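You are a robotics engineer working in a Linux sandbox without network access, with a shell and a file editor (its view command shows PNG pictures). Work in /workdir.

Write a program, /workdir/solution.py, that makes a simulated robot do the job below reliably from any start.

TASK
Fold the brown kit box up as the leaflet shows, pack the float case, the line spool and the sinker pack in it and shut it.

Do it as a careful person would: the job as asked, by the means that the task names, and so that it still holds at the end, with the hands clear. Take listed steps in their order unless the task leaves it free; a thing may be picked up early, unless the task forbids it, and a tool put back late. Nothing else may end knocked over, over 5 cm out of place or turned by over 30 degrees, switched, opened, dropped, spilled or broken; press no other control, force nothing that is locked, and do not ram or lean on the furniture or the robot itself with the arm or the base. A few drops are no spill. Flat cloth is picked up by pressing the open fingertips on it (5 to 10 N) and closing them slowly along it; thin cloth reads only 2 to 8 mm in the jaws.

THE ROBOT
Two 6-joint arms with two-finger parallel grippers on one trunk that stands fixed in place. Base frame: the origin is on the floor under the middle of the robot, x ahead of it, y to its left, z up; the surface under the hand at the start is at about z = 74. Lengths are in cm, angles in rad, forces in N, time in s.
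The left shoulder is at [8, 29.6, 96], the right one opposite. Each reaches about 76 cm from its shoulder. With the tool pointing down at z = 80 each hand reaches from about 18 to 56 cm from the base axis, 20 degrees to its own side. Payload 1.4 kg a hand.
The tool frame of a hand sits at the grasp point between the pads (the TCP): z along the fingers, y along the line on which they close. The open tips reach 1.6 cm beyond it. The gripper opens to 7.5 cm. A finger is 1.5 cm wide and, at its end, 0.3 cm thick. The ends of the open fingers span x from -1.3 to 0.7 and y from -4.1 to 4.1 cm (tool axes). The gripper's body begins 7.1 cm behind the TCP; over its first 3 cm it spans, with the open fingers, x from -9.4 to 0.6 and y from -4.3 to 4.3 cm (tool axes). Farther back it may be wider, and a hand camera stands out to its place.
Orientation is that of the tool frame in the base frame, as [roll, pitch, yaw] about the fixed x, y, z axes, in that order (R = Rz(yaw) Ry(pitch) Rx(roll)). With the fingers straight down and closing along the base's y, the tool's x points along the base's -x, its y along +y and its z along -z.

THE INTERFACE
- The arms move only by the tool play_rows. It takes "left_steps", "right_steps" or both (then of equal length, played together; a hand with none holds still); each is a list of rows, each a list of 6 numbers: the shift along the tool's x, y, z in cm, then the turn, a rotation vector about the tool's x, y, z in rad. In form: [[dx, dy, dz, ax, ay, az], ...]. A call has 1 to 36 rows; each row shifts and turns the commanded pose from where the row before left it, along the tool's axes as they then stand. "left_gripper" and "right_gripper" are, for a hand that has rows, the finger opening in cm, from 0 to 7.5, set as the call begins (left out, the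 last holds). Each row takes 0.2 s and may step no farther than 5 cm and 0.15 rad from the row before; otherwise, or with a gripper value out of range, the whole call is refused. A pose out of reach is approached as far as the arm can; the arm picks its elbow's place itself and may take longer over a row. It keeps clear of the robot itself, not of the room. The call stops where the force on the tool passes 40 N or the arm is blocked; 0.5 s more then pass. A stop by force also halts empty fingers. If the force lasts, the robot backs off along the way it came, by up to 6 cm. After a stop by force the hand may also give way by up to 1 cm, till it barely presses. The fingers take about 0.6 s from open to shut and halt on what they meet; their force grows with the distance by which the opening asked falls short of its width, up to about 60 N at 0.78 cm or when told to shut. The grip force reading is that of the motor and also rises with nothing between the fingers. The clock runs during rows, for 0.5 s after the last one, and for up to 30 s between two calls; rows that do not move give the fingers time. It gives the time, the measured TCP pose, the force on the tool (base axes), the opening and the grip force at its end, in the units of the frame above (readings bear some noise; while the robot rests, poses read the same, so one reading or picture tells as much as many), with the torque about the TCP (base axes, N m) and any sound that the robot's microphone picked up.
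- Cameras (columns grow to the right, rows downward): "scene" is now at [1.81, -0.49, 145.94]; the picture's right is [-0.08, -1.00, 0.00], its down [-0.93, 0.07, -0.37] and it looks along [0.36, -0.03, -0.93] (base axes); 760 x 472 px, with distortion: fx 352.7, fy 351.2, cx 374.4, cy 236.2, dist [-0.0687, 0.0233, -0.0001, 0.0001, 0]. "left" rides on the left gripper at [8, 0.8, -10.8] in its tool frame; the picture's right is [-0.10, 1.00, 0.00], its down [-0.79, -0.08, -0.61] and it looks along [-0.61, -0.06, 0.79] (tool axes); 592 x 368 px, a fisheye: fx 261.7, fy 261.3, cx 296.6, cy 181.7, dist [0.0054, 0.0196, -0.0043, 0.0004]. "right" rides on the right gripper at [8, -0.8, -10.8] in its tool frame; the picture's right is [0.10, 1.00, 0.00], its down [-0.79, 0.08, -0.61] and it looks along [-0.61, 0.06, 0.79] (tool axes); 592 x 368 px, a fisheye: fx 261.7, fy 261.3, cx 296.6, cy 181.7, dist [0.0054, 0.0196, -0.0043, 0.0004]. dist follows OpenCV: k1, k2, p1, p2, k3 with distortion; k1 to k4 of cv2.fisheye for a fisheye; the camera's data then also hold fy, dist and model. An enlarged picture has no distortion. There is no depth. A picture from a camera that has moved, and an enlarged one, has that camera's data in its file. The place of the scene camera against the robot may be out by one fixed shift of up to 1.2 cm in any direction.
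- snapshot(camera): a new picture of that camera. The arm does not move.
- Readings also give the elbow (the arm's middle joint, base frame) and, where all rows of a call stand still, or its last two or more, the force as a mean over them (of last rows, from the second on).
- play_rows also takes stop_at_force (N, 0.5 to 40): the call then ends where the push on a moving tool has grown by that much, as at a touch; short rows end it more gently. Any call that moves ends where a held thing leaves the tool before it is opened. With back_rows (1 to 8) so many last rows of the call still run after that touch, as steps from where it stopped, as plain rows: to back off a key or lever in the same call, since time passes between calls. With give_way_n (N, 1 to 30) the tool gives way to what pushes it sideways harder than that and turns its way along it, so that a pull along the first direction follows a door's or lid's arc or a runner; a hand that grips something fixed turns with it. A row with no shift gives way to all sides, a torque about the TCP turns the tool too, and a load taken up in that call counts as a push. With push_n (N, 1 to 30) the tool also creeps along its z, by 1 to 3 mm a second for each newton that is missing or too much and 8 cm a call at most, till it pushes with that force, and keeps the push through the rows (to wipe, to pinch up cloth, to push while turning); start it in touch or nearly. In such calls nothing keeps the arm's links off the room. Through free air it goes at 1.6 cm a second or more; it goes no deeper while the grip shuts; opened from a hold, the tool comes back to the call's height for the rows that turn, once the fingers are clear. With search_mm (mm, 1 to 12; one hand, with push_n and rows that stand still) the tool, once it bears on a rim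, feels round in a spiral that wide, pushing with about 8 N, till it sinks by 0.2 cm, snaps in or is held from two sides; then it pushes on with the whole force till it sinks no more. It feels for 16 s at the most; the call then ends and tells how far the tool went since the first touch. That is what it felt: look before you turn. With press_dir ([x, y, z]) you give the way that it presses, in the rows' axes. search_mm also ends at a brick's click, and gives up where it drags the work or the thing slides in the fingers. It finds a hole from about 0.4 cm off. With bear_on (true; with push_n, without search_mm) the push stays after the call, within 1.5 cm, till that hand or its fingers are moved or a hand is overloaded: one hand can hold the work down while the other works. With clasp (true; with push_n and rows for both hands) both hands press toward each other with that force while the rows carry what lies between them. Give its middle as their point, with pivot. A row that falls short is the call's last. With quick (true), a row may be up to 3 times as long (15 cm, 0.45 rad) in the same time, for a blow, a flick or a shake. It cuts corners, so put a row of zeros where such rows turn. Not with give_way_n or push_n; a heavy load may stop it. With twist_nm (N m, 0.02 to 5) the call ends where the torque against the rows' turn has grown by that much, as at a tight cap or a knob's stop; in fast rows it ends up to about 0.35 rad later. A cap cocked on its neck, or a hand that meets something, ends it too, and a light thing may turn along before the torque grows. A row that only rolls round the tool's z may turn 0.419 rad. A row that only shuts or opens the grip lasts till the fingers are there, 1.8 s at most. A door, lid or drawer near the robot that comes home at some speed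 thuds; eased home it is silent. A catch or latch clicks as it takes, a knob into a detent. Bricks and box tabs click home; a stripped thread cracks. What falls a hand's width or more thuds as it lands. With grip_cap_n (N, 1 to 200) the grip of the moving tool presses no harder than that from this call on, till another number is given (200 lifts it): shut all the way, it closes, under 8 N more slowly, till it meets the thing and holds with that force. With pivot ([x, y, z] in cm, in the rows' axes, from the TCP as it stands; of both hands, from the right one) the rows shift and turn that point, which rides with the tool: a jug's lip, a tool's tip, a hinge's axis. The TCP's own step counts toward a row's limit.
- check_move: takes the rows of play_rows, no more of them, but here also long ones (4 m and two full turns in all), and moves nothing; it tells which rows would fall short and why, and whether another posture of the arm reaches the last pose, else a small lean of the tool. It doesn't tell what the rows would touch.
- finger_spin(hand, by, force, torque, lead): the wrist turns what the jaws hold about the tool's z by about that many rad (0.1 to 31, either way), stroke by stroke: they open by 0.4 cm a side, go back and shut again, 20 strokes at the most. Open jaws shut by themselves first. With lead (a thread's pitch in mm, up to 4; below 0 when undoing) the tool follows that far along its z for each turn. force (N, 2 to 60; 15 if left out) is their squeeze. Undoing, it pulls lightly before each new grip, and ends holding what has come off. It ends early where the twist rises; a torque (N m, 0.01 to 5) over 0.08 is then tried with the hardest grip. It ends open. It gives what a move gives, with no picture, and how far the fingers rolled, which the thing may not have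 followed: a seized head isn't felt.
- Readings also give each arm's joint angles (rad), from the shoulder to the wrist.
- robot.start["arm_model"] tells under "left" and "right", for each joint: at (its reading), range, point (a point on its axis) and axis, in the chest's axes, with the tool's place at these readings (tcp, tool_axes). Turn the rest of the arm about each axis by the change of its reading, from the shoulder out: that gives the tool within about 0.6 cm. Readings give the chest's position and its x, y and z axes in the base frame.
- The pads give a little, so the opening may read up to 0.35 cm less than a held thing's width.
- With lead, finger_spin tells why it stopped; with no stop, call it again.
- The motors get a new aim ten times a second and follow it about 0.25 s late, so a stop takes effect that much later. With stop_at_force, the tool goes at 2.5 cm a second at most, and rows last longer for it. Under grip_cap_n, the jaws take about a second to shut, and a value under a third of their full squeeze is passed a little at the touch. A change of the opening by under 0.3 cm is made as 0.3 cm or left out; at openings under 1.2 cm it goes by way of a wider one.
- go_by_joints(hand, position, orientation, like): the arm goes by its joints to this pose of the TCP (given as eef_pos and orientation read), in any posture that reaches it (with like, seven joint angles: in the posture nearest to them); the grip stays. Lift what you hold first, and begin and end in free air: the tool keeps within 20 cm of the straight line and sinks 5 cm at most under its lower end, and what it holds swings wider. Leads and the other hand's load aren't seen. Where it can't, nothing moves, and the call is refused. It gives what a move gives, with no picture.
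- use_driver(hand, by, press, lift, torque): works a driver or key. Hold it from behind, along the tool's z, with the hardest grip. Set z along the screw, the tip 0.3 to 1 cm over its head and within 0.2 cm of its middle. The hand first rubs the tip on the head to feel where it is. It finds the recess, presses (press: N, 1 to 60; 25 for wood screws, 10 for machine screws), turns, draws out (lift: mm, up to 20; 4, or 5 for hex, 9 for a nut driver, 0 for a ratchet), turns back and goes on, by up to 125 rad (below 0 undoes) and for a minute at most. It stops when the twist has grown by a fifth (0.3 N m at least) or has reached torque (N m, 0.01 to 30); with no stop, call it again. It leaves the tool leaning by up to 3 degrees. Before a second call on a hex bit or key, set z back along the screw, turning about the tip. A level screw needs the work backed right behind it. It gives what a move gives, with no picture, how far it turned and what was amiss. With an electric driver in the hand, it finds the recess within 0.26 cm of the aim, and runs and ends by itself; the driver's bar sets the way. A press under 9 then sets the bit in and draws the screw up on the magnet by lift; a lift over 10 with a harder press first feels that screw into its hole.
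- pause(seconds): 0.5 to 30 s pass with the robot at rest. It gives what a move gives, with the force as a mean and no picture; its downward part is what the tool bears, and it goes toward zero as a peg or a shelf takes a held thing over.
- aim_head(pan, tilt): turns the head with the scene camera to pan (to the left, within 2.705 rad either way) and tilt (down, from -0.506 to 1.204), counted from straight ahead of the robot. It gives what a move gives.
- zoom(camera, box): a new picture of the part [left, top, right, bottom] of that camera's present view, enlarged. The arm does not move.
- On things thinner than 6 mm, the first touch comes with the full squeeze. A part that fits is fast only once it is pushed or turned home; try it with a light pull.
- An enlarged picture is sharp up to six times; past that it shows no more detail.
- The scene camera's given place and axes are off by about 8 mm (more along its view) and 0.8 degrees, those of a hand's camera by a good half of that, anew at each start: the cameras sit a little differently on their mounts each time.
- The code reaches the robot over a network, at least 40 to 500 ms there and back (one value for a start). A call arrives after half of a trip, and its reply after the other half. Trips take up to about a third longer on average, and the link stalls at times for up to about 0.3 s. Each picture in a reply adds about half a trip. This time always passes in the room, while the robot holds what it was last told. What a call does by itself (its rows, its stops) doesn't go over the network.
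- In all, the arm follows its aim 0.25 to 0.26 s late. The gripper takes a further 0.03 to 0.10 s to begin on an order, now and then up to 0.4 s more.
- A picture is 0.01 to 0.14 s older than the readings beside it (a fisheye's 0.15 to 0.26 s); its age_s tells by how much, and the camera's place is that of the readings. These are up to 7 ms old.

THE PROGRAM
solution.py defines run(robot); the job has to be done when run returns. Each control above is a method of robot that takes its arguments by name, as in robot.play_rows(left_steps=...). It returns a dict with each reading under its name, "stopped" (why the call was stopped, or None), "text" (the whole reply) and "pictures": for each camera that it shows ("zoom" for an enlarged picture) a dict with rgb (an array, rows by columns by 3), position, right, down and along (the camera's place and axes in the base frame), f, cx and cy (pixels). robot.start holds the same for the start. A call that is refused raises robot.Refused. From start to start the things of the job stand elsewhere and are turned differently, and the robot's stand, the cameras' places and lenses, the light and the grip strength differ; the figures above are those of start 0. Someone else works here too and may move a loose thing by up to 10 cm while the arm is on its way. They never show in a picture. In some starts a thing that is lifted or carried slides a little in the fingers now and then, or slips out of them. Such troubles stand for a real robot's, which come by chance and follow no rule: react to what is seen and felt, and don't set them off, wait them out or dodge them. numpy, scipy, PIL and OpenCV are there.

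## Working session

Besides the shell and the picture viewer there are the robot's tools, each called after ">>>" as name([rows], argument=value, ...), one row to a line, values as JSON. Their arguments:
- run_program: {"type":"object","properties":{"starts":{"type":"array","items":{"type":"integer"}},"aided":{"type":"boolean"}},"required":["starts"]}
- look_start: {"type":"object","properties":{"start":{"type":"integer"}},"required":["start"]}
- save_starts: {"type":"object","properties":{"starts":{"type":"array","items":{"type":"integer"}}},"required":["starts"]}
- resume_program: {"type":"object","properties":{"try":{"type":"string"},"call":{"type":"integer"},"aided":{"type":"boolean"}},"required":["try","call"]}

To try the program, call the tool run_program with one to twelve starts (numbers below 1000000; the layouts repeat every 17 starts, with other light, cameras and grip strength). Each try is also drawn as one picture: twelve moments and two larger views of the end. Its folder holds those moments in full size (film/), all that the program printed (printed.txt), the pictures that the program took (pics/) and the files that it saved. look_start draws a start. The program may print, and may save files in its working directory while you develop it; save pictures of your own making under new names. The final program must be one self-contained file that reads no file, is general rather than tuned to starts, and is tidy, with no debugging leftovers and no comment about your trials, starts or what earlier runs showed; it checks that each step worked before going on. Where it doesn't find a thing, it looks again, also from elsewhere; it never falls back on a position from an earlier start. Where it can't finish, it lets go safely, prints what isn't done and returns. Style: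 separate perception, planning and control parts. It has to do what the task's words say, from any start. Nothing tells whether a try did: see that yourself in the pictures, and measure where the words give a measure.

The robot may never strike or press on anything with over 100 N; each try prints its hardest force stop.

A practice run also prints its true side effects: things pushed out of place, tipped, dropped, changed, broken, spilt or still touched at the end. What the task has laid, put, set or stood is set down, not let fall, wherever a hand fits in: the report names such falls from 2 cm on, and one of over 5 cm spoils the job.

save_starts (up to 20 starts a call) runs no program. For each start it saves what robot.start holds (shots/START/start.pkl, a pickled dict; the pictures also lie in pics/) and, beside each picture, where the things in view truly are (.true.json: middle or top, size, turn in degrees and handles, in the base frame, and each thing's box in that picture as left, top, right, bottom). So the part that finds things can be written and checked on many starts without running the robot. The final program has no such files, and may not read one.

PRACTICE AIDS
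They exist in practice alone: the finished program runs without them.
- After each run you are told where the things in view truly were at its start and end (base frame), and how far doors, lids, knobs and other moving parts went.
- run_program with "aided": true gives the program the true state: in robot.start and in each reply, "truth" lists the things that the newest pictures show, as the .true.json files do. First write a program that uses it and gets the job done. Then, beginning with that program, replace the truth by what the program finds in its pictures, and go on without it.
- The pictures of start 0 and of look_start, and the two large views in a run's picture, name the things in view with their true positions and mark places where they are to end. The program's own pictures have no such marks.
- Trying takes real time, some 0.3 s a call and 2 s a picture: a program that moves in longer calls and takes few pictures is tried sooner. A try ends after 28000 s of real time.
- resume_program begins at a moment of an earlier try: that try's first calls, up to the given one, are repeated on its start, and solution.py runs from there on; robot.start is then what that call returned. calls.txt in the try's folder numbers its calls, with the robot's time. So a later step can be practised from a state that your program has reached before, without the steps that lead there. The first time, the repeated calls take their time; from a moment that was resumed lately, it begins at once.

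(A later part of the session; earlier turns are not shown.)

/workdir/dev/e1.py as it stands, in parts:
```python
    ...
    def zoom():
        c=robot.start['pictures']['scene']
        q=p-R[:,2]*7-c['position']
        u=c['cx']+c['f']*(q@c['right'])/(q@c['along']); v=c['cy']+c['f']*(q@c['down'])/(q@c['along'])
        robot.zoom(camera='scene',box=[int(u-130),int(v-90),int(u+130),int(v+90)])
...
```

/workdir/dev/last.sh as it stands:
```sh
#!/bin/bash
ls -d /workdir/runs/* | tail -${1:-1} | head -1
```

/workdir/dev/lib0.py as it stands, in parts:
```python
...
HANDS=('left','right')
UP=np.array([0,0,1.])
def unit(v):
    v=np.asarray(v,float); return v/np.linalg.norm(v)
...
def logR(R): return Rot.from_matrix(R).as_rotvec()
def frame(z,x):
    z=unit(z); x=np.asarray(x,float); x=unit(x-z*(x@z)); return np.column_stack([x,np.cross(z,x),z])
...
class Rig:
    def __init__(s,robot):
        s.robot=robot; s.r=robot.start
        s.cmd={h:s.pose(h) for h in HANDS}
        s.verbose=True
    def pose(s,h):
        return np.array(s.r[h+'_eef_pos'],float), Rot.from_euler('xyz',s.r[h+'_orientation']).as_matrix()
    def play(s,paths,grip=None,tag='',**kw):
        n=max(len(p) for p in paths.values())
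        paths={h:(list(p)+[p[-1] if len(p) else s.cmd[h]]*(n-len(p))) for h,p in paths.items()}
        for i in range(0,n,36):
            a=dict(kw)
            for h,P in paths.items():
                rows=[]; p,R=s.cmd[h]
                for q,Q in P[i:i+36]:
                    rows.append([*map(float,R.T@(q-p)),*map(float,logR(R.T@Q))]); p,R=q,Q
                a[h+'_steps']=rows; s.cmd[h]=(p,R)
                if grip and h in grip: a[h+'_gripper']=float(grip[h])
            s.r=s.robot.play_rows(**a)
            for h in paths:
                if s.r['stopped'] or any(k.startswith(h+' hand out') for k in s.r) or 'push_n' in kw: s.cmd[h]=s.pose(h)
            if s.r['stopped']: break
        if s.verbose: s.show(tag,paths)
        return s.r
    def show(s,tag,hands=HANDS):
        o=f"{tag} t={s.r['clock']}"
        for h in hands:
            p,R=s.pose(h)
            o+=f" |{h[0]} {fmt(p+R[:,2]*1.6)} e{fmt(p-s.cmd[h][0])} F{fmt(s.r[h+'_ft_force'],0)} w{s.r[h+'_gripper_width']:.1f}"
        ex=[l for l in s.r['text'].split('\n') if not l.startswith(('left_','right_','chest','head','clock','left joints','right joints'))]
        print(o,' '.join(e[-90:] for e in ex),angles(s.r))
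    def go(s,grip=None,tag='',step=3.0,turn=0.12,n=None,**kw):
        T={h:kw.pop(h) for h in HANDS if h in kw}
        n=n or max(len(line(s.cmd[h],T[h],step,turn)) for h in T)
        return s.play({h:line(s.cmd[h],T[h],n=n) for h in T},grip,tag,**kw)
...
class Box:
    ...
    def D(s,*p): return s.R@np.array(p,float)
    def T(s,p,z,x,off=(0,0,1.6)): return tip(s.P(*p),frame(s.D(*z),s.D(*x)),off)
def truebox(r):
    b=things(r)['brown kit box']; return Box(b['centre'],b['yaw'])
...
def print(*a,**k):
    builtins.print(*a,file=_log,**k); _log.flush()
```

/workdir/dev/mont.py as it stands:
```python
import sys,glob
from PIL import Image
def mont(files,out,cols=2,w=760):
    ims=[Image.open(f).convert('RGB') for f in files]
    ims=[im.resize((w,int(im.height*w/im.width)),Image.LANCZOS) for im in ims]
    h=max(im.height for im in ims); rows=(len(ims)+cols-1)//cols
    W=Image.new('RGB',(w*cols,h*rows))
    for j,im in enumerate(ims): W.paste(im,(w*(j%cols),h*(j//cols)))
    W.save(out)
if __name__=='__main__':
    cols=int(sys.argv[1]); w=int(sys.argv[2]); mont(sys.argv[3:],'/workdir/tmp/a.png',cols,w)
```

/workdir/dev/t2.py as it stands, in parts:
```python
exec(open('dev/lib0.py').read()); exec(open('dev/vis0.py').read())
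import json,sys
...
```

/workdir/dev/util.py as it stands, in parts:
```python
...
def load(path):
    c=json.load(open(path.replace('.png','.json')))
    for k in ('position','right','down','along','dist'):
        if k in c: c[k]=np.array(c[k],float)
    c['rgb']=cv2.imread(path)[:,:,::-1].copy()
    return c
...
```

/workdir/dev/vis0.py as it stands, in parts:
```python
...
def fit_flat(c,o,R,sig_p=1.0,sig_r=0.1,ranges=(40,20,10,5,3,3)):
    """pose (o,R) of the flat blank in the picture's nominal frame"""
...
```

```bash
cd /workdir; D=$(dev/last.sh); cut -c1-200 $D/log.txt; python3 dev/mont.py 3 500 $(ls $D/pics/*left.png | tail -2) $D/film/11*
```

```text
above t=4.0 |l [43.4 4.7 79.1] e[0.0 0.0 0.1] F[-3 1 0] w0.0 |r [38.6 -19.9 79.1] e[-0.0 0.0 0.1] F[-2 -0 1] w0.0   B[42.4 -0.3 74.1]169/0
press t=5.3 |l [43.5 4.5 74.5] e[0.2 -0.1 1.5] F[-3 2 6] w0.0 |r [38.8 -19.8 74.5] e[0.2 0.1 1.5] F[-4 -2 14] w0.0   B[42.4 -0.3 74.1]169/0
drag t=8.0 |l [36.9 3.8 74.6] e[3.2 -1.1 1.5] F[2 1 5] w0.0 |r [37.4 -19.7 74.5] e[3.7 0.3 1.4] F[2 -2 9] w0.0   B[40.7 -0.1 74.1]171/0
up t=9.0 |l [33.6 5.4 77.6] e[0.1 0.4 -0.4] F[0 0 -1] w0.0 |r [33.2 -20.0 77.7] e[-0.2 0.0 -0.3] F[1 0 -1] w0.0   B[40.5 -0.1 74.2]171/0
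above t=10.8 |l [25.2 6.5 76.9] e[-0.1 0.1 -0.1] F[1 -1 0] w0.0 |r [36.6 -4.7 77.1] e[-0.1 -0.1 0.1] F[-2 -1 0] w0.0   B[40.5 -0.1 74.2]171/0
down t=12.1 |l [25.6 6.4 74.6] e[0.0 0.0 0.0] F[1 -0 1] w0.0 |r [37.3 -3.8 75.0] e[0.0 0.0 0.0] F[0 -1 -0] w0.0 stops so far: 1, the hardest at 49 N at 49 N (the readings are from after the stop); the
13,-1.3 t=13.3 |l [25.5 6.4 74.5] e[0.0 0.0 0.0] F[1 -0 0] w0.0 stops so far: 2, the hardest at 49 N at 48 N (the readings are from after the stop); the commanded pose is now the measured one  B[41.3 
12.8,0 t=14.2 |l [25.9 6.4 74.4] e[-2.5 0.6 0.4] F[-11 12 30] w0.1 stops so far: 2, the hardest at 49 N  B[41.3 0.8 74.2]171/0
12.5,1 t=15.2 |l [28.1 5.8 75.2] e[-0.6 0.0 0.2] F[-0 0 0] w0.0 stops so far: 2, the hardest at 49 N  B[41.3 0.8 74.2]171/0
15.5,0 t=16.2 |l [27.0 5.9 74.5] e[1.1 -0.4 0.5] F[1 0 1] w0.0 stops so far: 2, the hardest at 49 N  B[41.3 0.8 74.2]171/0
13,-1.3 t=17.3 |l [26.9 5.9 74.6] e[0.0 0.0 0.0] F[0 1 1] w0.0 stops so far: 3, the hardest at 49 N at 47 N (the readings are from after the stop); the commanded pose is now the measured one  B[41.3 0
12.5,1 t=18.3 |l [29.1 5.8 74.9] e[0.3 -0.0 -0.1] F[1 -1 -0] w0.0 stops so far: 3, the hardest at 49 N  B[41.5 0.8 74.2]171/0
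12,2 t=19.2 |l [29.4 5.8 75.6] e[0.1 0.1 -0.4] F[0 1 -1] w0.0 stops so far: 3, the hardest at 49 N  B[41.5 0.8 74.2]171/0
14.5,0.5 t=20.2 |l [27.5 6.1 74.5] e[0.6 -0.0 -0.0] F[1 2 4] w0.0 stops so far: 3, the hardest at 49 N  B[41.5 0.8 74.2]171/0
12,1.5 t=21.2 |l [29.6 5.9 75.3] e[0.3 0.1 -0.2] F[-0 0 0] w0.0 stops so far: 3, the hardest at 49 N  B[41.6 0.7 74.2]170/0
11,2.5 t=22.1 |l [30.5 5.8 76.1] e[0.2 0.3 -0.4] F[0 -1 -0] w0.0 stops so far: 3, the hardest at 49 N  B[41.6 0.7 74.2]170/0
14,1.5 t=23.1 |l [27.7 6.3 75.1] e[0.4 0.2 -0.4] F[-1 0 1] w0.0 stops so far: 3, the hardest at 49 N  B[41.6 0.7 74.2]170/0
11,2.2 t=24.1 |l [30.5 5.6 76.1] e[0.2 0.0 -0.1] F[-0 0 -2] w0.0 stops so far: 3, the hardest at 49 N  B[41.6 0.7 74.2]170/0
10,3 t=25.1 |l [31.4 5.6 76.5] e[0.1 0.2 -0.5] F[0 1 -1] w0.0 stops so far: 3, the hardest at 49 N  B[41.6 0.7 74.2]170/0
14,2 t=26.1 |l [27.6 6.1 75.7] e[0.3 0.1 -0.3] F[0 -1 0] w0.0 stops so far: 3, the hardest at 49 N  B[41.6 0.7 74.2]170/0
9,3 t=27.0 |l [32.6 5.4 76.9] e[0.3 0.1 -0.1] F[-1 0 -0] w0.0 stops so far: 3, the hardest at 49 N  B[41.6 0.7 74.2]170/0
13,2.5 t=28.0 |l [28.6 6.0 76.1] e[0.3 0.1 -0.4] F[1 1 -1] w0.0 stops so far: 3, the hardest at 49 N  B[41.6 0.7 74.2]170/0
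8,3 t=29.0 |l [33.5 5.2 77.0] e[0.2 0.1 -0.0] F[-1 1 1] w0.0 stops so far: 3, the hardest at 49 N  B[41.6 0.7 74.2]170/0
13,3 t=29.9 |l [28.5 5.9 76.7] e[0.2 0.0 -0.3] F[0 1 0] w0.0 stops so far: 3, the hardest at 49 N  B[41.6 0.7 74.2]170/0
7,2.8 t=30.9 |l [34.5 5.0 76.9] e[0.3 0.1 0.1] F[0 -0 0] w0.0 stops so far: 3, the hardest at 49 N  B[41.6 0.7 74.2]170/0
12,3 t=31.9 |l [29.6 5.8 76.8] e[0.3 0.0 -0.2] F[1 -1 -1] w0.0 stops so far: 3, the hardest at 49 N  B[41.6 0.7 74.2]170/0
6,2.5 t=32.9 |l [35.5 5.0 76.6] e[0.3 0.2 0.1] F[-2 1 0] w0.0 stops so far: 3, the hardest at 49 N  B[41.6 0.7 74.2]170/0
12,3 t=33.8 |l [29.6 5.8 76.7] e[0.3 0.1 -0.3] F[2 0 -1] w0.0 stops so far: 3, the hardest at 49 N  B[41.6 0.7 74.2]170/0
5,2 t=34.8 |l [36.4 4.8 76.0] e[0.2 0.2 0.0] F[-1 -0 0] w0.0 stops so far: 3, the hardest at 49 N  B[41.6 0.7 74.2]170/0
12,3 t=35.8 |l [29.6 5.9 76.7] e[0.3 0.1 -0.3] F[2 -0 0] w0.0 stops so far: 3, the hardest at 49 N  B[41.6 0.7 74.2]170/0
pause t=46.5 |l [29.5 5.9 76.7] e[0.3 0.1 -0.3] F[0 0 -0] w0.0 |r [37.3 -3.8 75.0] e[-0.0 -0.0 0.0] F[0 0 -0] w0.0 stops so far: 3, the hardest at 49 N  B[41.6 0.7 74.2]170/0
pause t=77.0 |l [29.5 5.9 76.7] e[0.2 0.2 -0.3] F[0 0 -0] w0.0 |r [37.3 -3.8 75.0] e[-0.0 0.0 0.0] F[0 -0 -1] w0.0 stops so far: 3, the hardest at 49 N  B[41.6 0.7 74.2]170/0
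```

View /workdir/tmp/a.png

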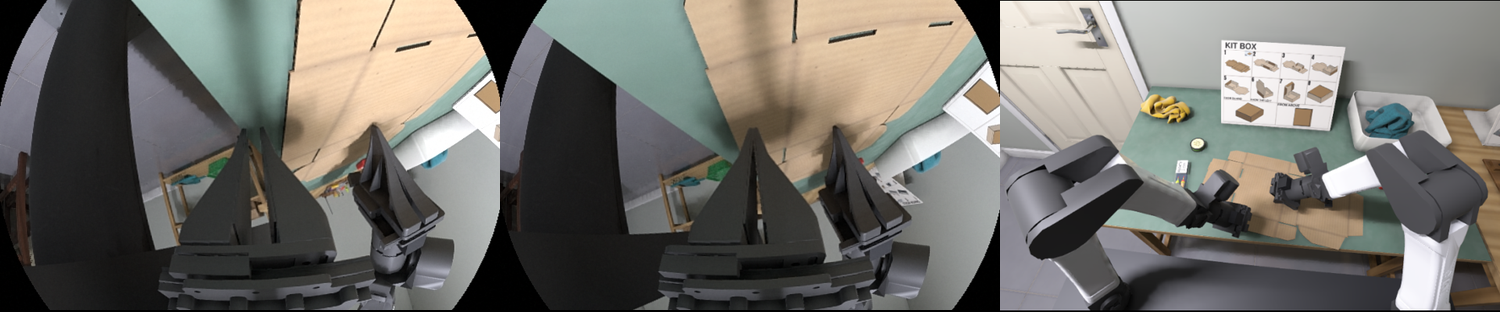

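```bash
cd /workdir; cat > dev/kin0.py <<'EOF'
J6=[0,1,3,4,5,6]
def rodr(a,t):
    K=np.array([[0,-a[2],a[1]],[a[2],0,-a[0]],[-a[1],a[0],0]]); return np.eye(3)+np.sin(t)*K+(1-np.cos(t))*K@K
class Kin:
    KP=np.array([80,80,80,10,10,10.])
    def __init__(s,start,h):
        m=start['arm_model'][h]; C=np.array(start['chest axes']).T; o=np.array(start['chest position'])
        s.q0=np.array(m['at'])[J6]; s.lim=np.array(m['range'])[J6]
        s.pt=np.array(m['point'])[J6]@C.T+o; s.ax=np.array([unit(C@a) for a in np.array(m['axis'])[J6]])
        s.p=C@m['tcp']+o; s.R=Rot.from_matrix(C@np.array(m['tool_axes']).T).as_matrix()
    def fk(s,q):
        R=np.eye(3); t=np.zeros(3); P=np.zeros((6,3)); A=np.zeros((6,3))
        for i in range(6):
            P[i]=R@s.pt[i]+t; A[i]=R@s.ax[i]; D=rodr(A[i],q[i]-s.q0[i]); R=D@R; t=D@(t-P[i])+P[i]
        return R@s.p+t,R@s.R,P,A
    def jac(s,q,at=None):
        p,R,P,A=s.fk(q); return np.vstack([np.cross(A,(p if at is None else at)-P).T,A.T])
    def ik(s,T,q):
        q=np.array(q,float)
        for i in range(60):
            p,R,P,A=s.fk(q); e=np.r_[T[0]-p,20*logR(T[1]@R.T)]
            if abs(e).max()<2e-3: break
            J=np.vstack([np.cross(A,p-P).T,20*A.T]); d=np.linalg.solve(J.T@J+0.3*np.eye(6),J.T@e)
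            q=np.clip(q+d*min(1,0.4/abs(d).max()),s.lim[:,0],s.lim[:,1])
        return q,abs(e).max()
    def loaded(s,T,F,q,at=None):
        q,_=s.ik(T,q); at=T[0]+T[1][:,2]*1.6 if at is None else at
        return s.fk(q+s.jac(q,at)[:3].T@np.asarray(F,float)/100/s.KP)[:2]
EOF
python3 - <<'EOF'
s=open('dev/lib0.py').read()
s=s.replace("        s.verbose=True\n","        s.verbose=True; s.hist=[]; s.kin={h:Kin(robot.start if 'arm_model' in robot.start else START0,h) for h in HANDS}\n    def q(s,h): return np.array(s.r[h+'_joint angles'])[J6]\n    def load(s,h,T,F): return s.kin[h].loaded(T,F,s.q(h))\n")
s=s.replace("            if s.r['stopped']: break\n","            s.hist.append((dict(s.cmd),{k:v for k,v in s.r.items() if k!='pictures'})); pickle.dump(s.hist,open('hist.pkl','wb'))\n            if s.r['stopped']: break\n")
s=s.replace("'left joints','right joints')","'left joints','right joints','stops so')")
open('dev/lib0.py','w').write(s)
EOF
cat > dev/e4.py <<'EOF'
def localbox(g,h,B):
    c=g.robot.snapshot(camera=h)['pictures'][h]
    o,R,q=fit_flat(c,B.o,B.R); print('fit',o-B.o,np.degrees(logR(R@B.R.T)),q['n'])
    N=Box((0,0),0); N.o,N.R=o,R; return N
def run(robot):
    g=Rig(robot); B=truebox(robot.start)
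    zl=(0,0.4,-1); xl=(0,-1,0); zr=(0,-0.6,-1); xr=(0,1,0)
    L=lambda B,z,F: g.load('left',B.T((0,-5,z),zl,xl),F)
    R=lambda B,z,F: g.load('right',B.T((0,20,z),zr,xr),F)
    O=np.zeros(3)
    g.go(right=R(B,3,O),left=L(B,3,O),grip={'left':0,'right':0},tag='above')
    g.go(right=R(B,.5,-2*UP),left=L(B,.5,-2*UP),step=1,tag='press')
    for f in (5,10,15,3):
        g.go(right=R(B,.5,-f*UP),left=L(B,.5,-f*UP),step=1,tag=f'press{f}')
    B2=Box((34,0),180); F=np.array([-1,0,-3.])
    g.go(right=R(B2,.5,F),left=L(B2,.5,F),step=1,tag='drag')
    g.go(right=R(B2,4,O),left=L(B2,4,O),tag='up')
    B=truebox(g.r)
    if B.o[0]>36: return
    zr=(0,-0.9,-1); zl=(-0.25,0.7,-1)
    g.go(right=B.T((3,5,3),zr,xr),left=B.T((16,-4,3),zl,xl),tag='above')
    g.go(right=g.load('right',B.T((3,5,0.7),zr,xr),-8*UP),left=B.T((16,-4,-1.5),zl,xl),step=1,tag='down')
    robot.snapshot(camera='left')
    for u,z in ((13,-1.3),(12.8,0),(12.5,1),(15.5,0),(13,-1.3),(12.5,1),(12,2),(14.5,0.5),(12,1.5),(11,2.5),(14,1.5),(11,2.2),(10,3),(14,2),(9,3),(13,2.5),(8,3),(13,3),(7,2.8),(12,3),(6,2.5),(12,3),(5,2),(12,3)):
        g.go(left=B.T((u,-4,z),zl,xl),n=3,tag=f'{u},{z}')
        if g.r['stopped']: return
    robot.snapshot(camera='left')
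    g.r=robot.pause(seconds=10); g.show('pause')
    g.r=robot.pause(seconds=30); g.show('pause')
EOF
cat dev/lib0.py dev/kin0.py dev/vis0.py dev/e4.py > solution.py
```

```text
(no output)
```

>>> run_program(starts=[3], aided=true)

```text
start 3: the program ran to its end; ended at 14 s after 8 calls; force stops 0; side effects: none; picture: runs/009_start3/film.png
truly, at the start (base frame, cm): brown kit box middle [42.4, -0.3, 74.1], turned 169.0 degrees; float case middle [44.1, 27.2, 74.9], turned 6.0 degrees; brown kit box inside top [42.4, -0.4, 74.3], turned 169.0 degrees; line spool middle [57.7, 24.4, 74.8], turned -103.0 degrees; sinker pack middle [47.7, -41.4, 74.9], turned -96.0 degrees; brown kit box right back ear middle [29.3, -8.5, 74.1], turned to 0.0 degrees (shut 90.0, open 0.0); brown kit box back wall middle [40.3, -10.8, 74.1], turned to -0.0 degrees (shut 90.0, open 0.0); brown kit box right lid wing middle [28.2, -19.1, 74.1], turned to 0.0 degrees (shut 90.0, open 0.0); brown kit box right side middle [31.4, 2.0, 74.1], turned to 0.0 degrees (shut 90.0, open 0.0); brown kit box lid middle [38.2, -20.8, 74.1], turned to 0.0 degrees (shut 90.0, open 0.0); brown kit box left back ear middle [51.3, -13.0, 74.1], turned to 0.0 degrees (shut 90.0, open 0.0); brown kit box left lid wing middle [48.1, -23.1, 74.1], turned to 0.0 degrees (shut 90.0, open 0.0); brown kit box lid flap middle [36.3, -30.3, 74.1], turned to 0.0 degrees (shut 90.0, open 0.0); brown kit box left side middle [53.4, -2.5, 74.1], turned to 0.0 degrees (shut 90.0, open 0.0); brown kit box right front ear middle [33.6, 12.5, 74.1], turned to -0.0 degrees (shut 90.0, open 0.0); brown kit box front wall middle [44.5, 10.2, 74.1], turned to -0.0 degrees (shut 90.0,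 open 0.0)
truly, at the end (base frame, cm): brown kit box middle [38.7, -0.1, 74.2], turned 172.0 degrees; float case middle [44.1, 27.2, 74.9], turned 6.0 degrees; brown kit box inside top [38.7, -0.2, 74.3], turned 172.0 degrees; line spool middle [57.7, 24.4, 74.8], turned -103.0 degrees; sinker pack middle [47.7, -41.4, 74.9], turned -96.0 degrees; brown kit box lid middle [35.7, -20.8, 74.1], turned to 0.0 degrees (shut 90.0, open 0.0); brown kit box front wall middle [40.2, 10.6, 74.2], turned to 0.0 degrees (shut 90.0, open 0.0); brown kit box right front ear middle [29.2, 12.2, 74.2], turned to 0.0 degrees (shut 90.0, open 0.0); brown kit box right side middle [27.6, 1.6, 74.2], turned to 0.0 degrees (shut 90.0, open 0.0); brown kit box right lid wing middle [25.6, -19.6, 74.2], turned to 0.0 degrees (shut 90.0, open 0.0); brown kit box wall top middle [40.6, 13.4, 74.2], turned to 0.0 degrees (shut 90.0, open 0.0); brown kit box lid flap middle [34.3, -30.4, 74.2], turned to 0.0 degrees (shut 90.0, open 0.0); brown kit box back wall middle [37.2, -10.7, 74.2], turned to -0.0 degrees (shut 90.0, open 0.0); brown kit box left lid wing middle [45.7, -22.5, 74.2], turned to 0.0 degrees (shut 90.0, open 0.0); brown kit box inner wall middle [41.1, 16.2, 74.2], turned to 0.0 degrees (shut 90.0, open 0.0); brown kit box right back ear middle [26.1, -9.0, 74.2], turned to 0.0 degrees (shut 90.0, open 0.0)
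truly, parts that move: brown kit box right back ear turns from 90 (shut) to 0 (open) degrees: 0 at the start, 0 to 0 on the way, 0 at the end; brown kit box back wall turns from 90 (shut) to 0 (open) degrees: -0 at the start, -0 to -0 on the way, -0 at the end; brown kit box right lid wing turns from 90 (shut) to 0 (open) degrees: 0 at the start, 0 to 0 on the way, 0 at the end; brown kit box right side turns from 90 (shut) to 0 (open) degrees: 0 at the start, 0 to 0 on the way, 0 at the end; brown kit box lid turns from 90 (shut) to 0 (open) degrees: 0 at the start, 0 to 0 on the way, 0 at the end; brown kit box left back ear turns from 90 (shut) to 0 (open) degrees: 0 at the start, 0 to 0 on the way, 0 at the end; brown kit box left lid wing turns from 90 (shut) to 0 (open) degrees: 0 at the start, 0 to 0 on the way, 0 at the end; brown kit box lid flap turns from 90 (shut) to 0 (open) degrees: 0 at the start, 0 to 0 on the way, 0 at the end
```

```bash
cd /workdir; D=$(dev/last.sh); cut -c1-200 $D/log.txt; cat > dev/t4.py <<'EOF'
import os; os.chdir('/workdir/tmp')
exec(open('../dev/lib0.py').read()); exec(open('../dev/kin0.py').read()); print=builtins.print
import sys
H=pickle.load(open(sys.argv[1]+'/hist.pkl','rb')); S=pickle.load(open('../shots/3/start.pkl','rb'))
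X=[];Y=[]
for h in HANDS:
    k=Kin(S,h)
    for cmd,r in H:
        q=np.array(r[h+'_joint angles'])[J6]; qc,e=k.ik(cmd[h],q)
        p,R,_,_=k.fk(q)
        J=k.jac(q); tau=-(J[:3].T@np.array(r[h+'_ft_force'])/100+J[3:].T@np.array(r[h+'_moment']))
        X.append(qc-q);Y.append(tau)
    print('fk err',p-r[h+'_eef_pos'])
X=np.array(X);Y=np.array(Y)
print((X*Y).sum(0)/(X*X).sum(0),(Y*Y).sum(0)/(X*Y).sum(0),np.degrees(X.std(0)))
EOF
python3 dev/t4.py $D
```

```text
above t=4.0 |l [43.3 4.6 77.1] e[-0.0 0.0 0.1] F[-2 0 0] w0.0 |r [38.5 -19.9 77.1] e[-0.1 0.0 0.1] F[-0 -0 2] w0.0   B[42.4 -0.3 74.1]169/0
press t=5.3 |l [43.0 4.8 74.6] e[0.1 -0.2 0.7] F[-2 0 4] w0.0 |r [38.2 -20.0 74.5] e[0.2 0.2 0.5] F[-1 0 6] w0.0   B[42.4 -0.3 74.1]169/0
press5 t=6.3 |l [43.1 4.8 74.6] e[0.8 -0.7 1.6] F[-0 1 7] w0.0 |r [38.3 -20.2 74.5] e[0.9 0.4 1.0] F[-0 -0 7] w0.0   B[42.4 -0.3 74.1]169/0
press10 t=7.5 |l [43.1 5.0 74.4] e[1.9 -1.4 2.9] F[-1 1 11] w0.0 |r [38.2 -20.2 74.4] e[2.1 1.0 1.8] F[0 0 11] w0.0   B[42.4 -0.3 74.1]169/0
press15 t=8.5 |l [43.0 5.0 74.3] e[2.9 -2.3 4.1] F[-0 1 15] w0.0 |r [38.2 -20.2 74.3] e[3.4 1.6 2.6] F[0 -1 16] w0.0   B[42.4 -0.3 74.1]169/0
press3 t=10.1 |l [43.0 4.8 74.6] e[0.3 -0.3 1.0] F[-3 2 4] w0.0 |r [38.3 -20.1 74.5] e[0.4 0.2 0.6] F[-1 0 5] w0.0   B[42.4 -0.3 74.2]169/0
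drag t=12.8 |l [34.8 4.8 74.6] e[2.2 -1.0 0.9] F[1 -1 2] w0.0 |r [34.8 -20.1 74.5] e[2.2 0.3 0.6] F[1 0 2] w0.0   B[38.8 -0.1 74.1]172/0
up t=13.8 |l [33.9 5.3 77.6] e[-0.1 0.3 -0.4] F[0 -0 -1] w0.0 |r [33.9 -20.0 77.7] e[-0.1 -0.0 -0.3] F[1 -0 0] w0.0   B[38.7 -0.1 74.2]172/0
fk err [-0.08  0.03 -0.04]
fk err [-0.03 -0.01 -0.04]
[ 1.65 80.54 76.95 10.25  9.07  7.28] [2459.64   82.6    81.29   22.83   13.59   17.95] [0.17 1.35 0.8  1.1  1.11 0.29]
```

```bash
cd /workdir; cat > dev/e5.py <<'EOF'
def localbox(g,h,B):
    c=g.robot.snapshot(camera=h)['pictures'][h]
    o,R,q=fit_flat(c,B.o,B.R); print('fit',o-B.o,np.degrees(logR(R@B.R.T)),q['n'])
    N=Box((0,0),0); N.o,N.R=o,R; return N
def run(robot):
    g=Rig(robot); B=truebox(robot.start)
    zl=(-0.45,0.4,-1); xl=(0,-1,0); zr=(-0.1,-1,-1); xr=(0,1,0)
    def L(u,z,F=(0,0,0)):
        R=frame(B.D(*zl),B.D(*xl)); s=np.sign(R[:,1]@B.D(1,0,0))
        return g.load('left',B.T((u,-1,z),zl,xl,(0.3,s*1.5,1.6)),B.D(*F))
    Rr=lambda z,F: g.load('right',B.T((-2,1,z),zr,xr),F)
    O=np.zeros(3)
    g.go(right=Rr(3,O),left=L(15,3),grip={'left':3,'right':0},tag='above')
    g.go(right=Rr(.6,-3*UP),step=1,tag='press')
    g.go(right=Rr(.6,-20*UP),step=1,tag='press')
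    B0=B; B=localbox(g,'left',B)
    g.go(left=L(14.5,1),tag='low')
    g.go(left=L(14.5,0.1,(0,0,-1.5)),n=3,tag='down')
    g.go(left=L(13.77,0.1,(-3,0,-1)),n=3,tag='in')
    robot.zoom(camera='left',box=[200,120,400,245])
    g.go(left=L(13.77,0.1,(-8,0,0)),n=3,tag='in')
    for a in (0,3,6,10,15,20,30,40):
        c,s=np.cos(np.radians(a)),np.sin(np.radians(a))
        g.go(left=L(8.65+5.12*c,0.1+5.12*s,(-8*c-1.5*s,0,-8*s+1.5*c)),n=2,tag=f'a{a}')
        if a in (6,20): robot.zoom(camera='left',box=[200,120,400,245])
    robot.zoom(camera='left',box=[200,120,400,245])
    g.go(left=L(15.5,2.5),n=3,tag='off')
    robot.zoom(camera='left',box=[200,120,400,245])
EOF
cat dev/lib0.py dev/kin0.py dev/vis0.py dev/e5.py > solution.py
```

```text
(no output)
```

>>> run_program(starts=[3], aided=true)

```text
start 3: the program ran to its end; ended at 23 s after 22 calls; force stops 0; side effects: kit box is still touched; picture: runs/010_start3/film.png
truly, at the start (base frame, cm): brown kit box middle [42.4, -0.3, 74.1], turned 169.0 degrees; float case middle [44.1, 27.2, 74.9], turned 6.0 degrees; brown kit box inside top [42.4, -0.4, 74.3], turned 169.0 degrees; line spool middle [57.7, 24.4, 74.8], turned -103.0 degrees; sinker pack middle [47.7, -41.4, 74.9], turned -96.0 degrees; brown kit box right back ear middle [29.3, -8.5, 74.1], turned to 0.0 degrees (shut 90.0, open 0.0); brown kit box back wall middle [40.3, -10.8, 74.1], turned to -0.0 degrees (shut 90.0, open 0.0); brown kit box right lid wing middle [28.2, -19.1, 74.1], turned to 0.0 degrees (shut 90.0, open 0.0); brown kit box right side middle [31.4, 2.0, 74.1], turned to 0.0 degrees (shut 90.0, open 0.0); brown kit box lid middle [38.2, -20.8, 74.1], turned to 0.0 degrees (shut 90.0, open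 0.0); brown kit box left back ear middle [51.3, -13.0, 74.1], turned to 0.0 degrees (shut 90.0, open 0.0); brown kit box left lid wing middle [48.1, -23.1, 74.1], turned to 0.0 degrees (shut 90.0, open 0.0); brown kit box lid flap middle [36.3, -30.3, 74.1], turned to 0.0 degrees (shut 90.0, open 0.0); brown kit box left side middle [53.4, -2.5, 74.1], turned to 0.0 degrees (shut 90.0, open 0.0); brown kit box right front ear middle [33.6, 12.5, 74.1], turned to -0.0 degrees (shut 90.0, open 0.0); brown kit box front wall middle [44.5, 10.2, 74.1], turned to -0.0 degrees (shut 90.0, open 0.0)
truly, at the end (base frame, cm): brown kit box middle [42.5, -0.2, 74.1], turned 168.0 degrees; float case middle [44.1, 27.2, 74.9], turned 6.0 degrees; brown kit box inside top [42.5, -0.3, 74.3], turned 168.0 degrees; line spool middle [57.7, 24.4, 74.8], turned -103.0 degrees; sinker pack middle [47.7, -41.4, 74.9], turned -96.0 degrees; brown kit box right side middle [31.5, 2.1, 74.2], turned to 0.0 degrees (shut 90.0, open 0.0); brown kit box back wall middle [40.4, -10.7, 74.1], turned to 0.0 degrees (shut 90.0, open 0.0); brown kit box left side middle [53.5, -2.4, 74.2], turned to 0.0 degrees (shut 90.0, open 0.0); brown kit box right front ear middle [33.7, 12.6, 74.2], turned to 0.0 degrees (shut 90.0, open 0.0); brown kit box left back ear middle [51.4, -12.9, 74.2], turned to 0.0 degrees (shut 90.0, open 0.0); brown kit box front wall middle [44.7, 10.3, 74.2], turned to -0.0 degrees (shut 90.0, open 0.0); brown kit box right back ear middle [29.4, -8.4, 74.2], turned to 0.0 degrees (shut 90.0, open 0.0); brown kit box wall top middle [45.3, 13.2, 74.2], turned to -0.0 degrees (shut 90.0, open 0.0); brown kit box left front ear middle [55.7, 8.1, 74.2], turned to 0.0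 degrees (shut 90.0, open 0.0); brown kit box lid middle [38.4, -20.7, 74.1], turned to -0.0 degrees (shut 90.0, open 0.0); brown kit box inner wall middle [45.8, 16.0, 74.2], turned to -0.0 degrees (shut 90.0, open 0.0)
truly, parts that move: brown kit box right back ear turns from 90 (shut) to 0 (open) degrees: 0 at the start, 0 to 0 on the way, 0 at the end; brown kit box back wall turns from 90 (shut) to 0 (open) degrees: -0 at the start, -0 to -0 on the way, 0 at the end; brown kit box right lid wing turns from 90 (shut) to 0 (open) degrees: 0 at the start, 0 to 0 on the way, 0 at the end; brown kit box right side turns from 90 (shut) to 0 (open) degrees: 0 at the start, 0 to 0 on the way, 0 at the end; brown kit box lid turns from 90 (shut) to 0 (open) degrees: 0 at the start, 0 to 0 on the way, -0 at the end; brown kit box left back ear turns from 90 (shut) to 0 (open) degrees: 0 at the start, 0 to 0 on the way, 0 at the end; brown kit box left lid wing turns from 90 (shut) to 0 (open) degrees: 0 at the start, 0 to 0 on the way, 0 at the end; brown kit box lid flap turns from 90 (shut) to 0 (open) degrees: 0 at the start, 0 to 0 on the way, 0 at the end
```

```bash
cd /workdir; D=$(dev/last.sh); cut -c1-200 $D/log.txt; python3 dev/mont.py 3 500 $(ls $D/pics/*zoom.png | tail -5) $D/film/11*
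```

```text
above t=4.0 |l [29.0 3.2 77.7] e[-0.1 0.2 0.0] F[-1 0 1] w3.1 |r [43.9 -1.7 77.0] e[-0.2 -0.1 -0.0] F[-1 -1 2] w0.0   B[42.4 -0.3 74.1]169/0
press t=5.5 |r [43.6 -1.9 74.9] e[0.6 0.7 1.7] F[-2 -1 6] w0.0   B[42.5 -0.2 74.1]168/0
press t=8.5 |r [43.0 -2.2 74.2] e[7.7 6.2 7.4] F[-2 -2 23] w0.0   B[42.5 -0.2 74.1]168/0
fit [-0.03  0.86  0.44] [-1.53  1.25  1.  ] 118
low t=9.4 |l [29.6 3.5 76.5] e[-0.0 -0.1 0.1] F[0 -0 2] w3.1   B[42.5 -0.2 74.1]168/0
down t=10.7 |l [29.0 3.9 75.1] e[-0.0 -0.1 0.1] F[-0 0 -0] w3.1   B[42.5 -0.2 74.1]168/0
in t=11.9 |l [31.5 2.9 76.3] e[-0.3 -0.0 0.0] F[-0 -0 0] w3.1   B[42.5 -0.2 74.1]168/0
in t=13.1 |l [34.7 1.6 78.6] e[-0.3 0.1 -0.3] F[0 -0 0] w3.1   B[42.5 -0.2 74.1]168/0
a0 t=14.1 |l [35.1 1.3 79.2] e[-0.4 0.2 -0.4] F[0 1 0] w3.1   B[42.5 -0.2 74.1]168/0
a3 t=15.1 |l [35.1 1.2 79.4] e[-0.3 0.0 -0.3] F[0 -1 -0] w3.1   B[42.5 -0.2 74.1]168/0
a6 t=16.1 |l [35.2 1.3 79.6] e[-0.1 -0.0 -0.2] F[-1 1 1] w3.1   B[42.5 -0.2 74.1]168/0
a10 t=17.1 |l [35.2 1.3 79.8] e[-0.0 -0.1 -0.2] F[-0 -0 -0] w3.1   B[42.5 -0.2 74.1]168/0
a15 t=18.1 |l [34.9 1.8 79.8] e[-0.2 0.0 -0.3] F[0 -0 -0] w3.1   B[42.5 -0.2 74.1]168/0
a20 t=19.1 |l [35.0 1.9 80.1] e[-0.0 -0.0 -0.1] F[0 -0 -1] w3.1   B[42.5 -0.2 74.1]168/0
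a30 t=20.2 |l [34.5 2.4 79.9] e[-0.2 0.0 -0.3] F[1 -0 -0] w3.1   B[42.5 -0.2 74.1]168/0
a40 t=21.1 |l [34.3 3.0 79.9] e[-0.1 0.1 -0.2] F[-0 1 -0] w3.1   B[42.5 -0.2 74.1]168/0
off t=22.4 |l [28.7 3.7 77.8] e[0.1 -0.1 -0.0] F[-0 -0 -0] w3.1   B[42.5 -0.2 74.1]168/0
```

View /workdir/tmp/a.png

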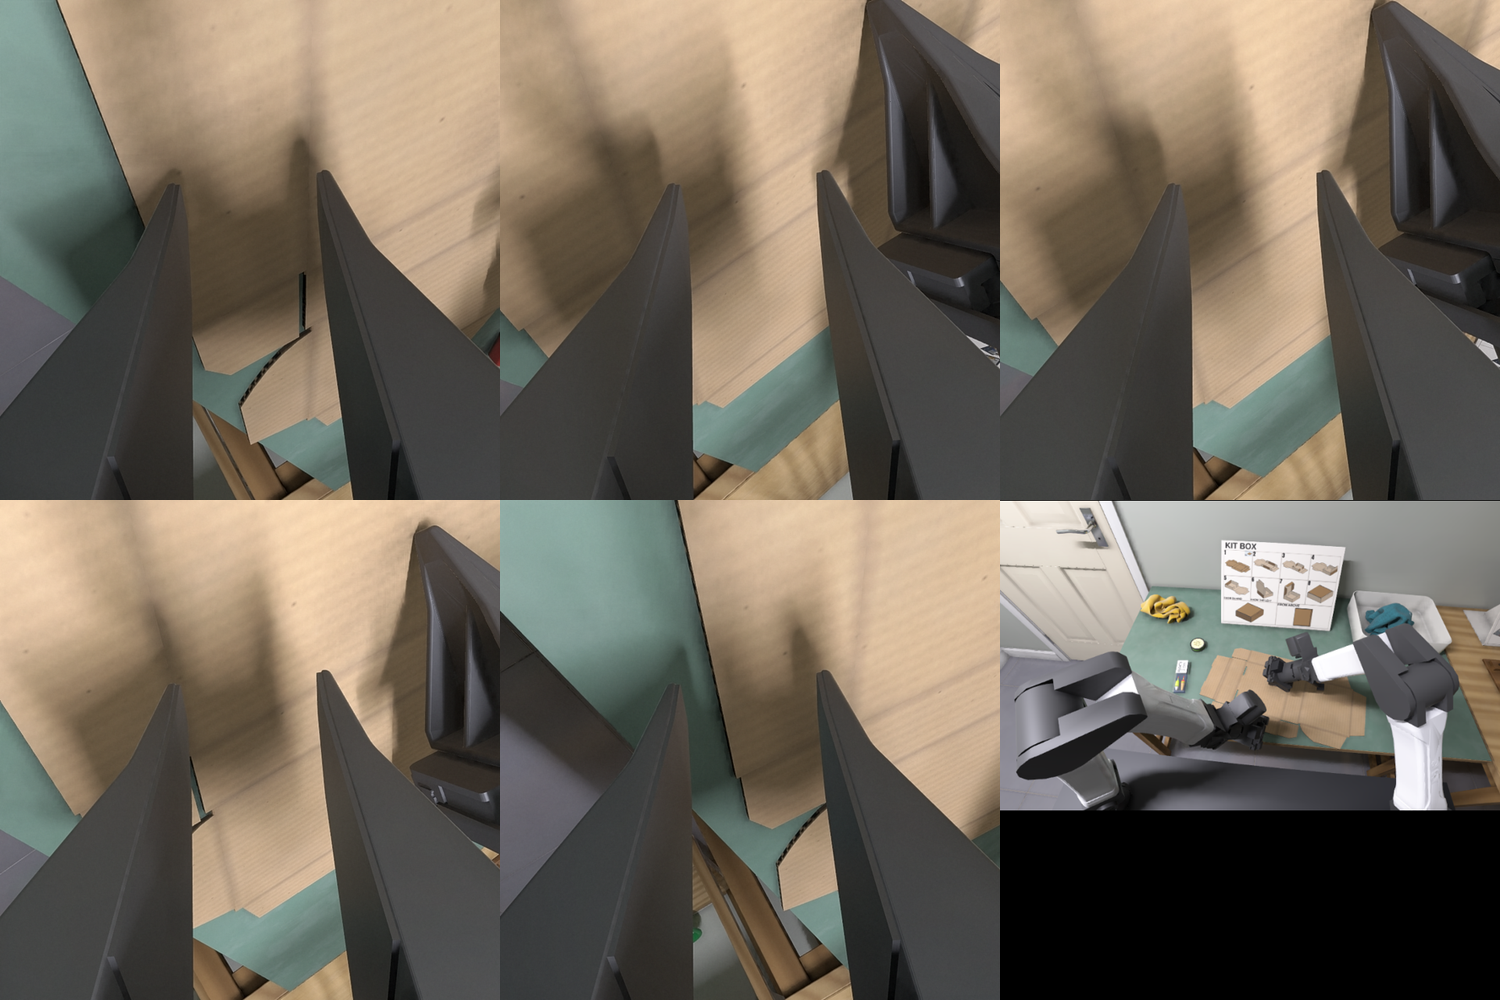

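```bash
cd /workdir; python3 - <<'EOF'
s=open('dev/e5.py').read()
i=s.index("    g.go(left=L(14.5,1),tag='low')")
s=s[:i]+'''    g.go(left=L(14.8,1),tag='low')
    g.go(left=L(14.8,-1.0),n=5,tag='down')
    def where():
        p,R=g.pose('left'); s=np.sign(R[:,1]@B.D(1,0,0)); return B.R.T@(p+R@[0.3,s*1.5,1.6]-B.o)
    z0=where()[2]; print(where())
    g.go(left=L(14.8,z0-0.1),n=2,tag='ease')
    g.go(left=L(12.5,z0-0.3),n=6,tag='in'); print(where())
    u0=where()[0]
    robot.zoom(camera='left',box=[200,120,400,245])
    g.go(left=L(u0,z0,(-8,0,-1)),n=5,tag='in'); print(where())
    for a in (0,3,6,10,15,20,30,40):
        c,s=np.cos(np.radians(a)),np.sin(np.radians(a))
        g.go(left=L(u0-5.12+5.12*c,z0+5.12*s,(-8*c-1.*s,0,-8*s+1.*c)),n=2,tag=f'a{a}'); print(where())
        if a in (6,20): robot.zoom(camera='left',box=[200,120,400,245])
    robot.zoom(camera='left',box=[200,120,400,245])
    g.go(left=L(15.5,2.5),n=3,tag='off')
    robot.zoom(camera='left',box=[200,120,400,245])
'''
open('dev/e5.py','w').write(s)
EOF
cat dev/lib0.py dev/kin0.py dev/vis0.py dev/e5.py > solution.py
```

```text
(no output)
```

>>> run_program(starts=[3], aided=true)

```text
start 3: the program ran to its end; ended at 25 s after 23 calls; force stops 0; side effects: kit box is still touched; picture: runs/011_start3/film.png
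truly, at the start (base frame, cm): brown kit box middle [42.4, -0.3, 74.1], turned 169.0 degrees; float case middle [44.1, 27.2, 74.9], turned 6.0 degrees; brown kit box inside top [42.4, -0.4, 74.3], turned 169.0 degrees; line spool middle [57.7, 24.4, 74.8], turned -103.0 degrees; sinker pack middle [47.7, -41.4, 74.9], turned -96.0 degrees; brown kit box right back ear middle [29.3, -8.5, 74.1], turned to 0.0 degrees (shut 90.0, open 0.0); brown kit box back wall middle [40.3, -10.8, 74.1], turned to -0.0 degrees (shut 90.0, open 0.0); brown kit box right lid wing middle [28.2, -19.1, 74.1], turned to 0.0 degrees (shut 90.0, open 0.0); brown kit box right side middle [31.4, 2.0, 74.1], turned to 0.0 degrees (shut 90.0, open 0.0); brown kit box lid middle [38.2, -20.8, 74.1], turned to 0.0 degrees (shut 90.0, open 0.0); brown kit box left back ear middle [51.3, -13.0, 74.1], turned to 0.0 degrees (shut 90.0, open 0.0); brown kit box left lid wing middle [48.1, -23.1, 74.1], turned to 0.0 degrees (shut 90.0, open 0.0); brown kit box lid flap middle [36.3, -30.3, 74.1], turned to 0.0 degrees (shut 90.0, open 0.0); brown kit box left side middle [53.4, -2.5, 74.1], turned to 0.0 degrees (shut 90.0, open 0.0); brown kit box right front ear middle [33.6, 12.5, 74.1], turned to -0.0 degrees (shut 90.0, open 0.0); brown kit box front wall middle [44.5, 10.2, 74.1], turned to -0.0 degrees (shut 90.0, open 0.0)
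truly, at the end (base frame, cm): brown kit box middle [42.6, -0.1, 74.1], turned 169.0 degrees; float case middle [44.1, 27.2, 74.9], turned 6.0 degrees; brown kit box inside top [42.5, -0.3, 74.3], turned 169.0 degrees; line spool middle [57.7, 24.4, 74.8], turned -103.0 degrees; sinker pack middle [47.7, -41.4, 74.9], turned -96.0 degrees; brown kit box right side middle [31.6, 2.1, 74.2], turned to 0.0 degrees (shut 90.0, open 0.0); brown kit box back wall middle [40.4, -10.6, 74.1], turned to 0.0 degrees (shut 90.0, open 0.0); brown kit box left side middle [53.6, -2.4, 74.2], turned to 0.0 degrees (shut 90.0, open 0.0); brown kit box right front ear middle [33.7, 12.6, 74.2], turned to 0.0 degrees (shut 90.0, open 0.0); brown kit box left back ear middle [51.4, -12.8, 74.2], turned to 0.0 degrees (shut 90.0, open 0.0); brown kit box front wall middle [44.7, 10.4, 74.1], turned to -0.0 degrees (shut 90.0, open 0.0); brown kit box right back ear middle [29.5, -8.4, 74.2], turned to 0.0 degrees (shut 90.0, open 0.0); brown kit box wall top middle [45.3, 13.2, 74.2], turned to -0.0 degrees (shut 90.0, open 0.0); brown kit box left front ear middle [55.7, 8.2, 74.2], turned to 0.0 degrees (shut 90.0, open 0.0); brown kit box lid middle [38.4, -20.6, 74.1], turned to -0.0 degrees (shut 90.0, open 0.0); brown kit box inner wall middle [45.9, 16.0, 74.2], turned to -0.0 degrees (shut 90.0, open 0.0)
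truly, parts that move: brown kit box right back ear turns from 90 (shut) to 0 (open) degrees: 0 at the start, 0 to 0 on the way, 0 at the end; brown kit box back wall turns from 90 (shut) to 0 (open) degrees: -0 at the start, -0 to -0 on the way, 0 at the end; brown kit box right lid wing turns from 90 (shut) to 0 (open) degrees: 0 at the start, 0 to 0 on the way, 0 at the end; brown kit box right side turns from 90 (shut) to 0 (open) degrees: 0 at the start, 0 to 0 on the way, 0 at the end; brown kit box lid turns from 90 (shut) to 0 (open) degrees: 0 at the start, 0 to 0 on the way, -0 at the end; brown kit box left back ear turns from 90 (shut) to 0 (open) degrees: 0 at the start, 0 to 0 on the way, 0 at the end; brown kit box left lid wing turns from 90 (shut) to 0 (open) degrees: 0 at the start, 0 to 0 on the way, 0 at the end; brown kit box lid flap turns from 90 (shut) to 0 (open) degrees: 0 at the start, 0 to 0 on the way, 0 at the end
```

```bash
cd /workdir; D=$(dev/last.sh); cut -c1-200 $D/log.txt | tail -n +5; python3 dev/mont.py 5 300 $(ls $D/pics/*zoom.png | tail -5)
```

```text
low t=9.4 |l [29.3 3.5 76.5] e[-0.1 -0.1 0.1] F[-0 -1 1] w3.1   B[42.6 -0.1 74.1]168/0
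down t=11.0 |l [29.3 3.4 75.0] e[0.0 -0.1 0.6] F[-3 3 9] w3.1   B[42.6 -0.1 74.1]168/0
[14.76 -0.86 -0.37]
ease t=12.0 |l [29.3 3.5 75.1] e[0.0 -0.1 0.2] F[0 -1 0] w3.1   B[42.6 -0.1 74.1]168/0
in t=13.8 |l [29.6 3.5 74.9] e[-1.9 0.4 0.3] F[-8 4 14] w3.1   B[42.6 -0.1 74.1]168/0
[14.53 -1.04 -0.36]
in t=15.4 |l [33.7 1.8 77.8] e[-0.2 -0.0 -0.2] F[1 -0 -1] w3.1   B[42.6 -0.1 74.1]168/0
[10.03  0.18  2.28]
a0 t=16.4 |l [34.3 1.3 78.5] e[-0.3 0.0 -0.3] F[0 -0 -0] w3.1   B[42.6 -0.1 74.1]168/0
[9.37 0.59 2.95]
a3 t=17.4 |l [34.3 1.3 78.7] e[-0.2 -0.1 -0.2] F[0 -0 -0] w3.1   B[42.6 -0.1 74.1]169/0
[9.35 0.6  3.18]
a6 t=18.4 |l [34.2 1.6 78.9] e[-0.2 0.0 -0.2] F[0 0 -1] w3.1   B[42.6 -0.1 74.1]169/0
[9.52 0.35 3.35]
a10 t=19.4 |l [34.2 1.6 79.0] e[0.0 -0.1 -0.1] F[1 -1 -1] w3.1   B[42.6 -0.1 74.1]169/0
[9.48 0.31 3.52]
a15 t=20.4 |l [34.1 1.9 79.0] e[-0.0 -0.0 -0.2] F[1 -1 1] w3.1   B[42.6 -0.1 74.1]169/0
[9.73 0.04 3.53]
a20 t=21.5 |l [33.8 2.2 79.1] e[-0.1 0.0 -0.2] F[-1 1 -0] w3.1   B[42.6 -0.1 74.1]169/0
[10.05 -0.23  3.63]
a30 t=22.5 |l [33.5 2.7 79.2] e[-0.1 0.1 -0.2] F[-0 -0 -0] w3.1   B[42.6 -0.1 74.1]169/0
[10.47 -0.73  3.72]
a40 t=23.5 |l [33.2 3.1 79.1] e[-0.1 0.0 -0.2] F[-1 -0 -0] w3.1   B[42.6 -0.1 74.1]169/0
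[10.83 -1.08  3.71]
off t=24.8 |l [28.9 3.8 77.8] e[0.2 0.0 -0.1] F[-0 1 -0] w3.1   B[42.6 -0.1 74.1]169/0
```

View /workdir/tmp/a.png

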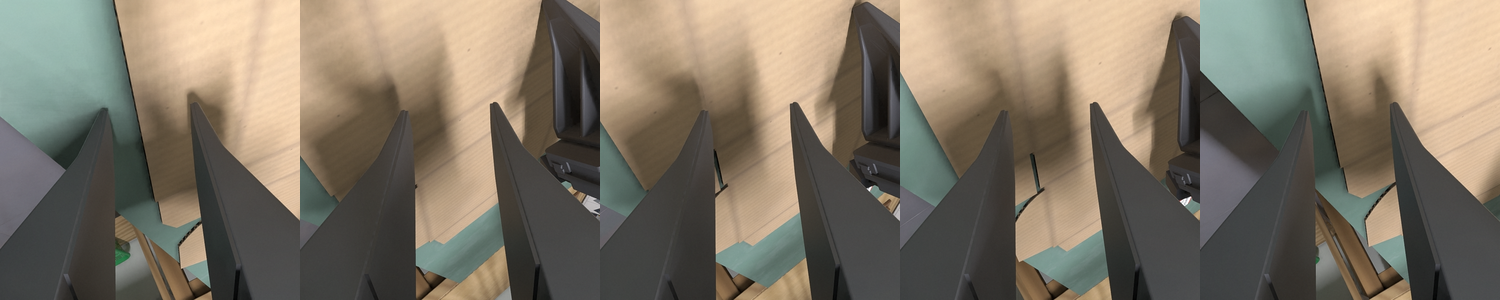

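```bash
cd /workdir; python3 - <<'EOF'
s=open('dev/e4.py').read()
i=s.index("    g.go(right=R(B,3,O)"); j=s.index("    zr=(0,-0.9,-1)")
s=s[:i]+'''    g.verbose=False
    for k in range(6):
        g.go(right=R(B,3,O),left=L(B,3,O),grip={'left':0,'right':0},tag='above')
        g.go(right=R(B,.5,-2*UP),left=L(B,.5,-2*UP),step=1,tag='press')
        B2=Box((33,0),180); F=np.array([-1,0,-2.])
        g.go(right=R(B2,.5,F),left=L(B2,.5,F),step=1,tag='drag')
        g.go(right=R(B2,4,O),left=L(B2,4,O),tag='up')
        B=truebox(g.r); print(B.o)
        if B.o[0]<34.8: break
    g.verbose=True
'''+s[j:]
open('dev/e4.py','w').write(s)
EOF
cat dev/lib0.py dev/kin0.py dev/vis0.py dev/e4.py > solution.py
```

```text
(no output)
```

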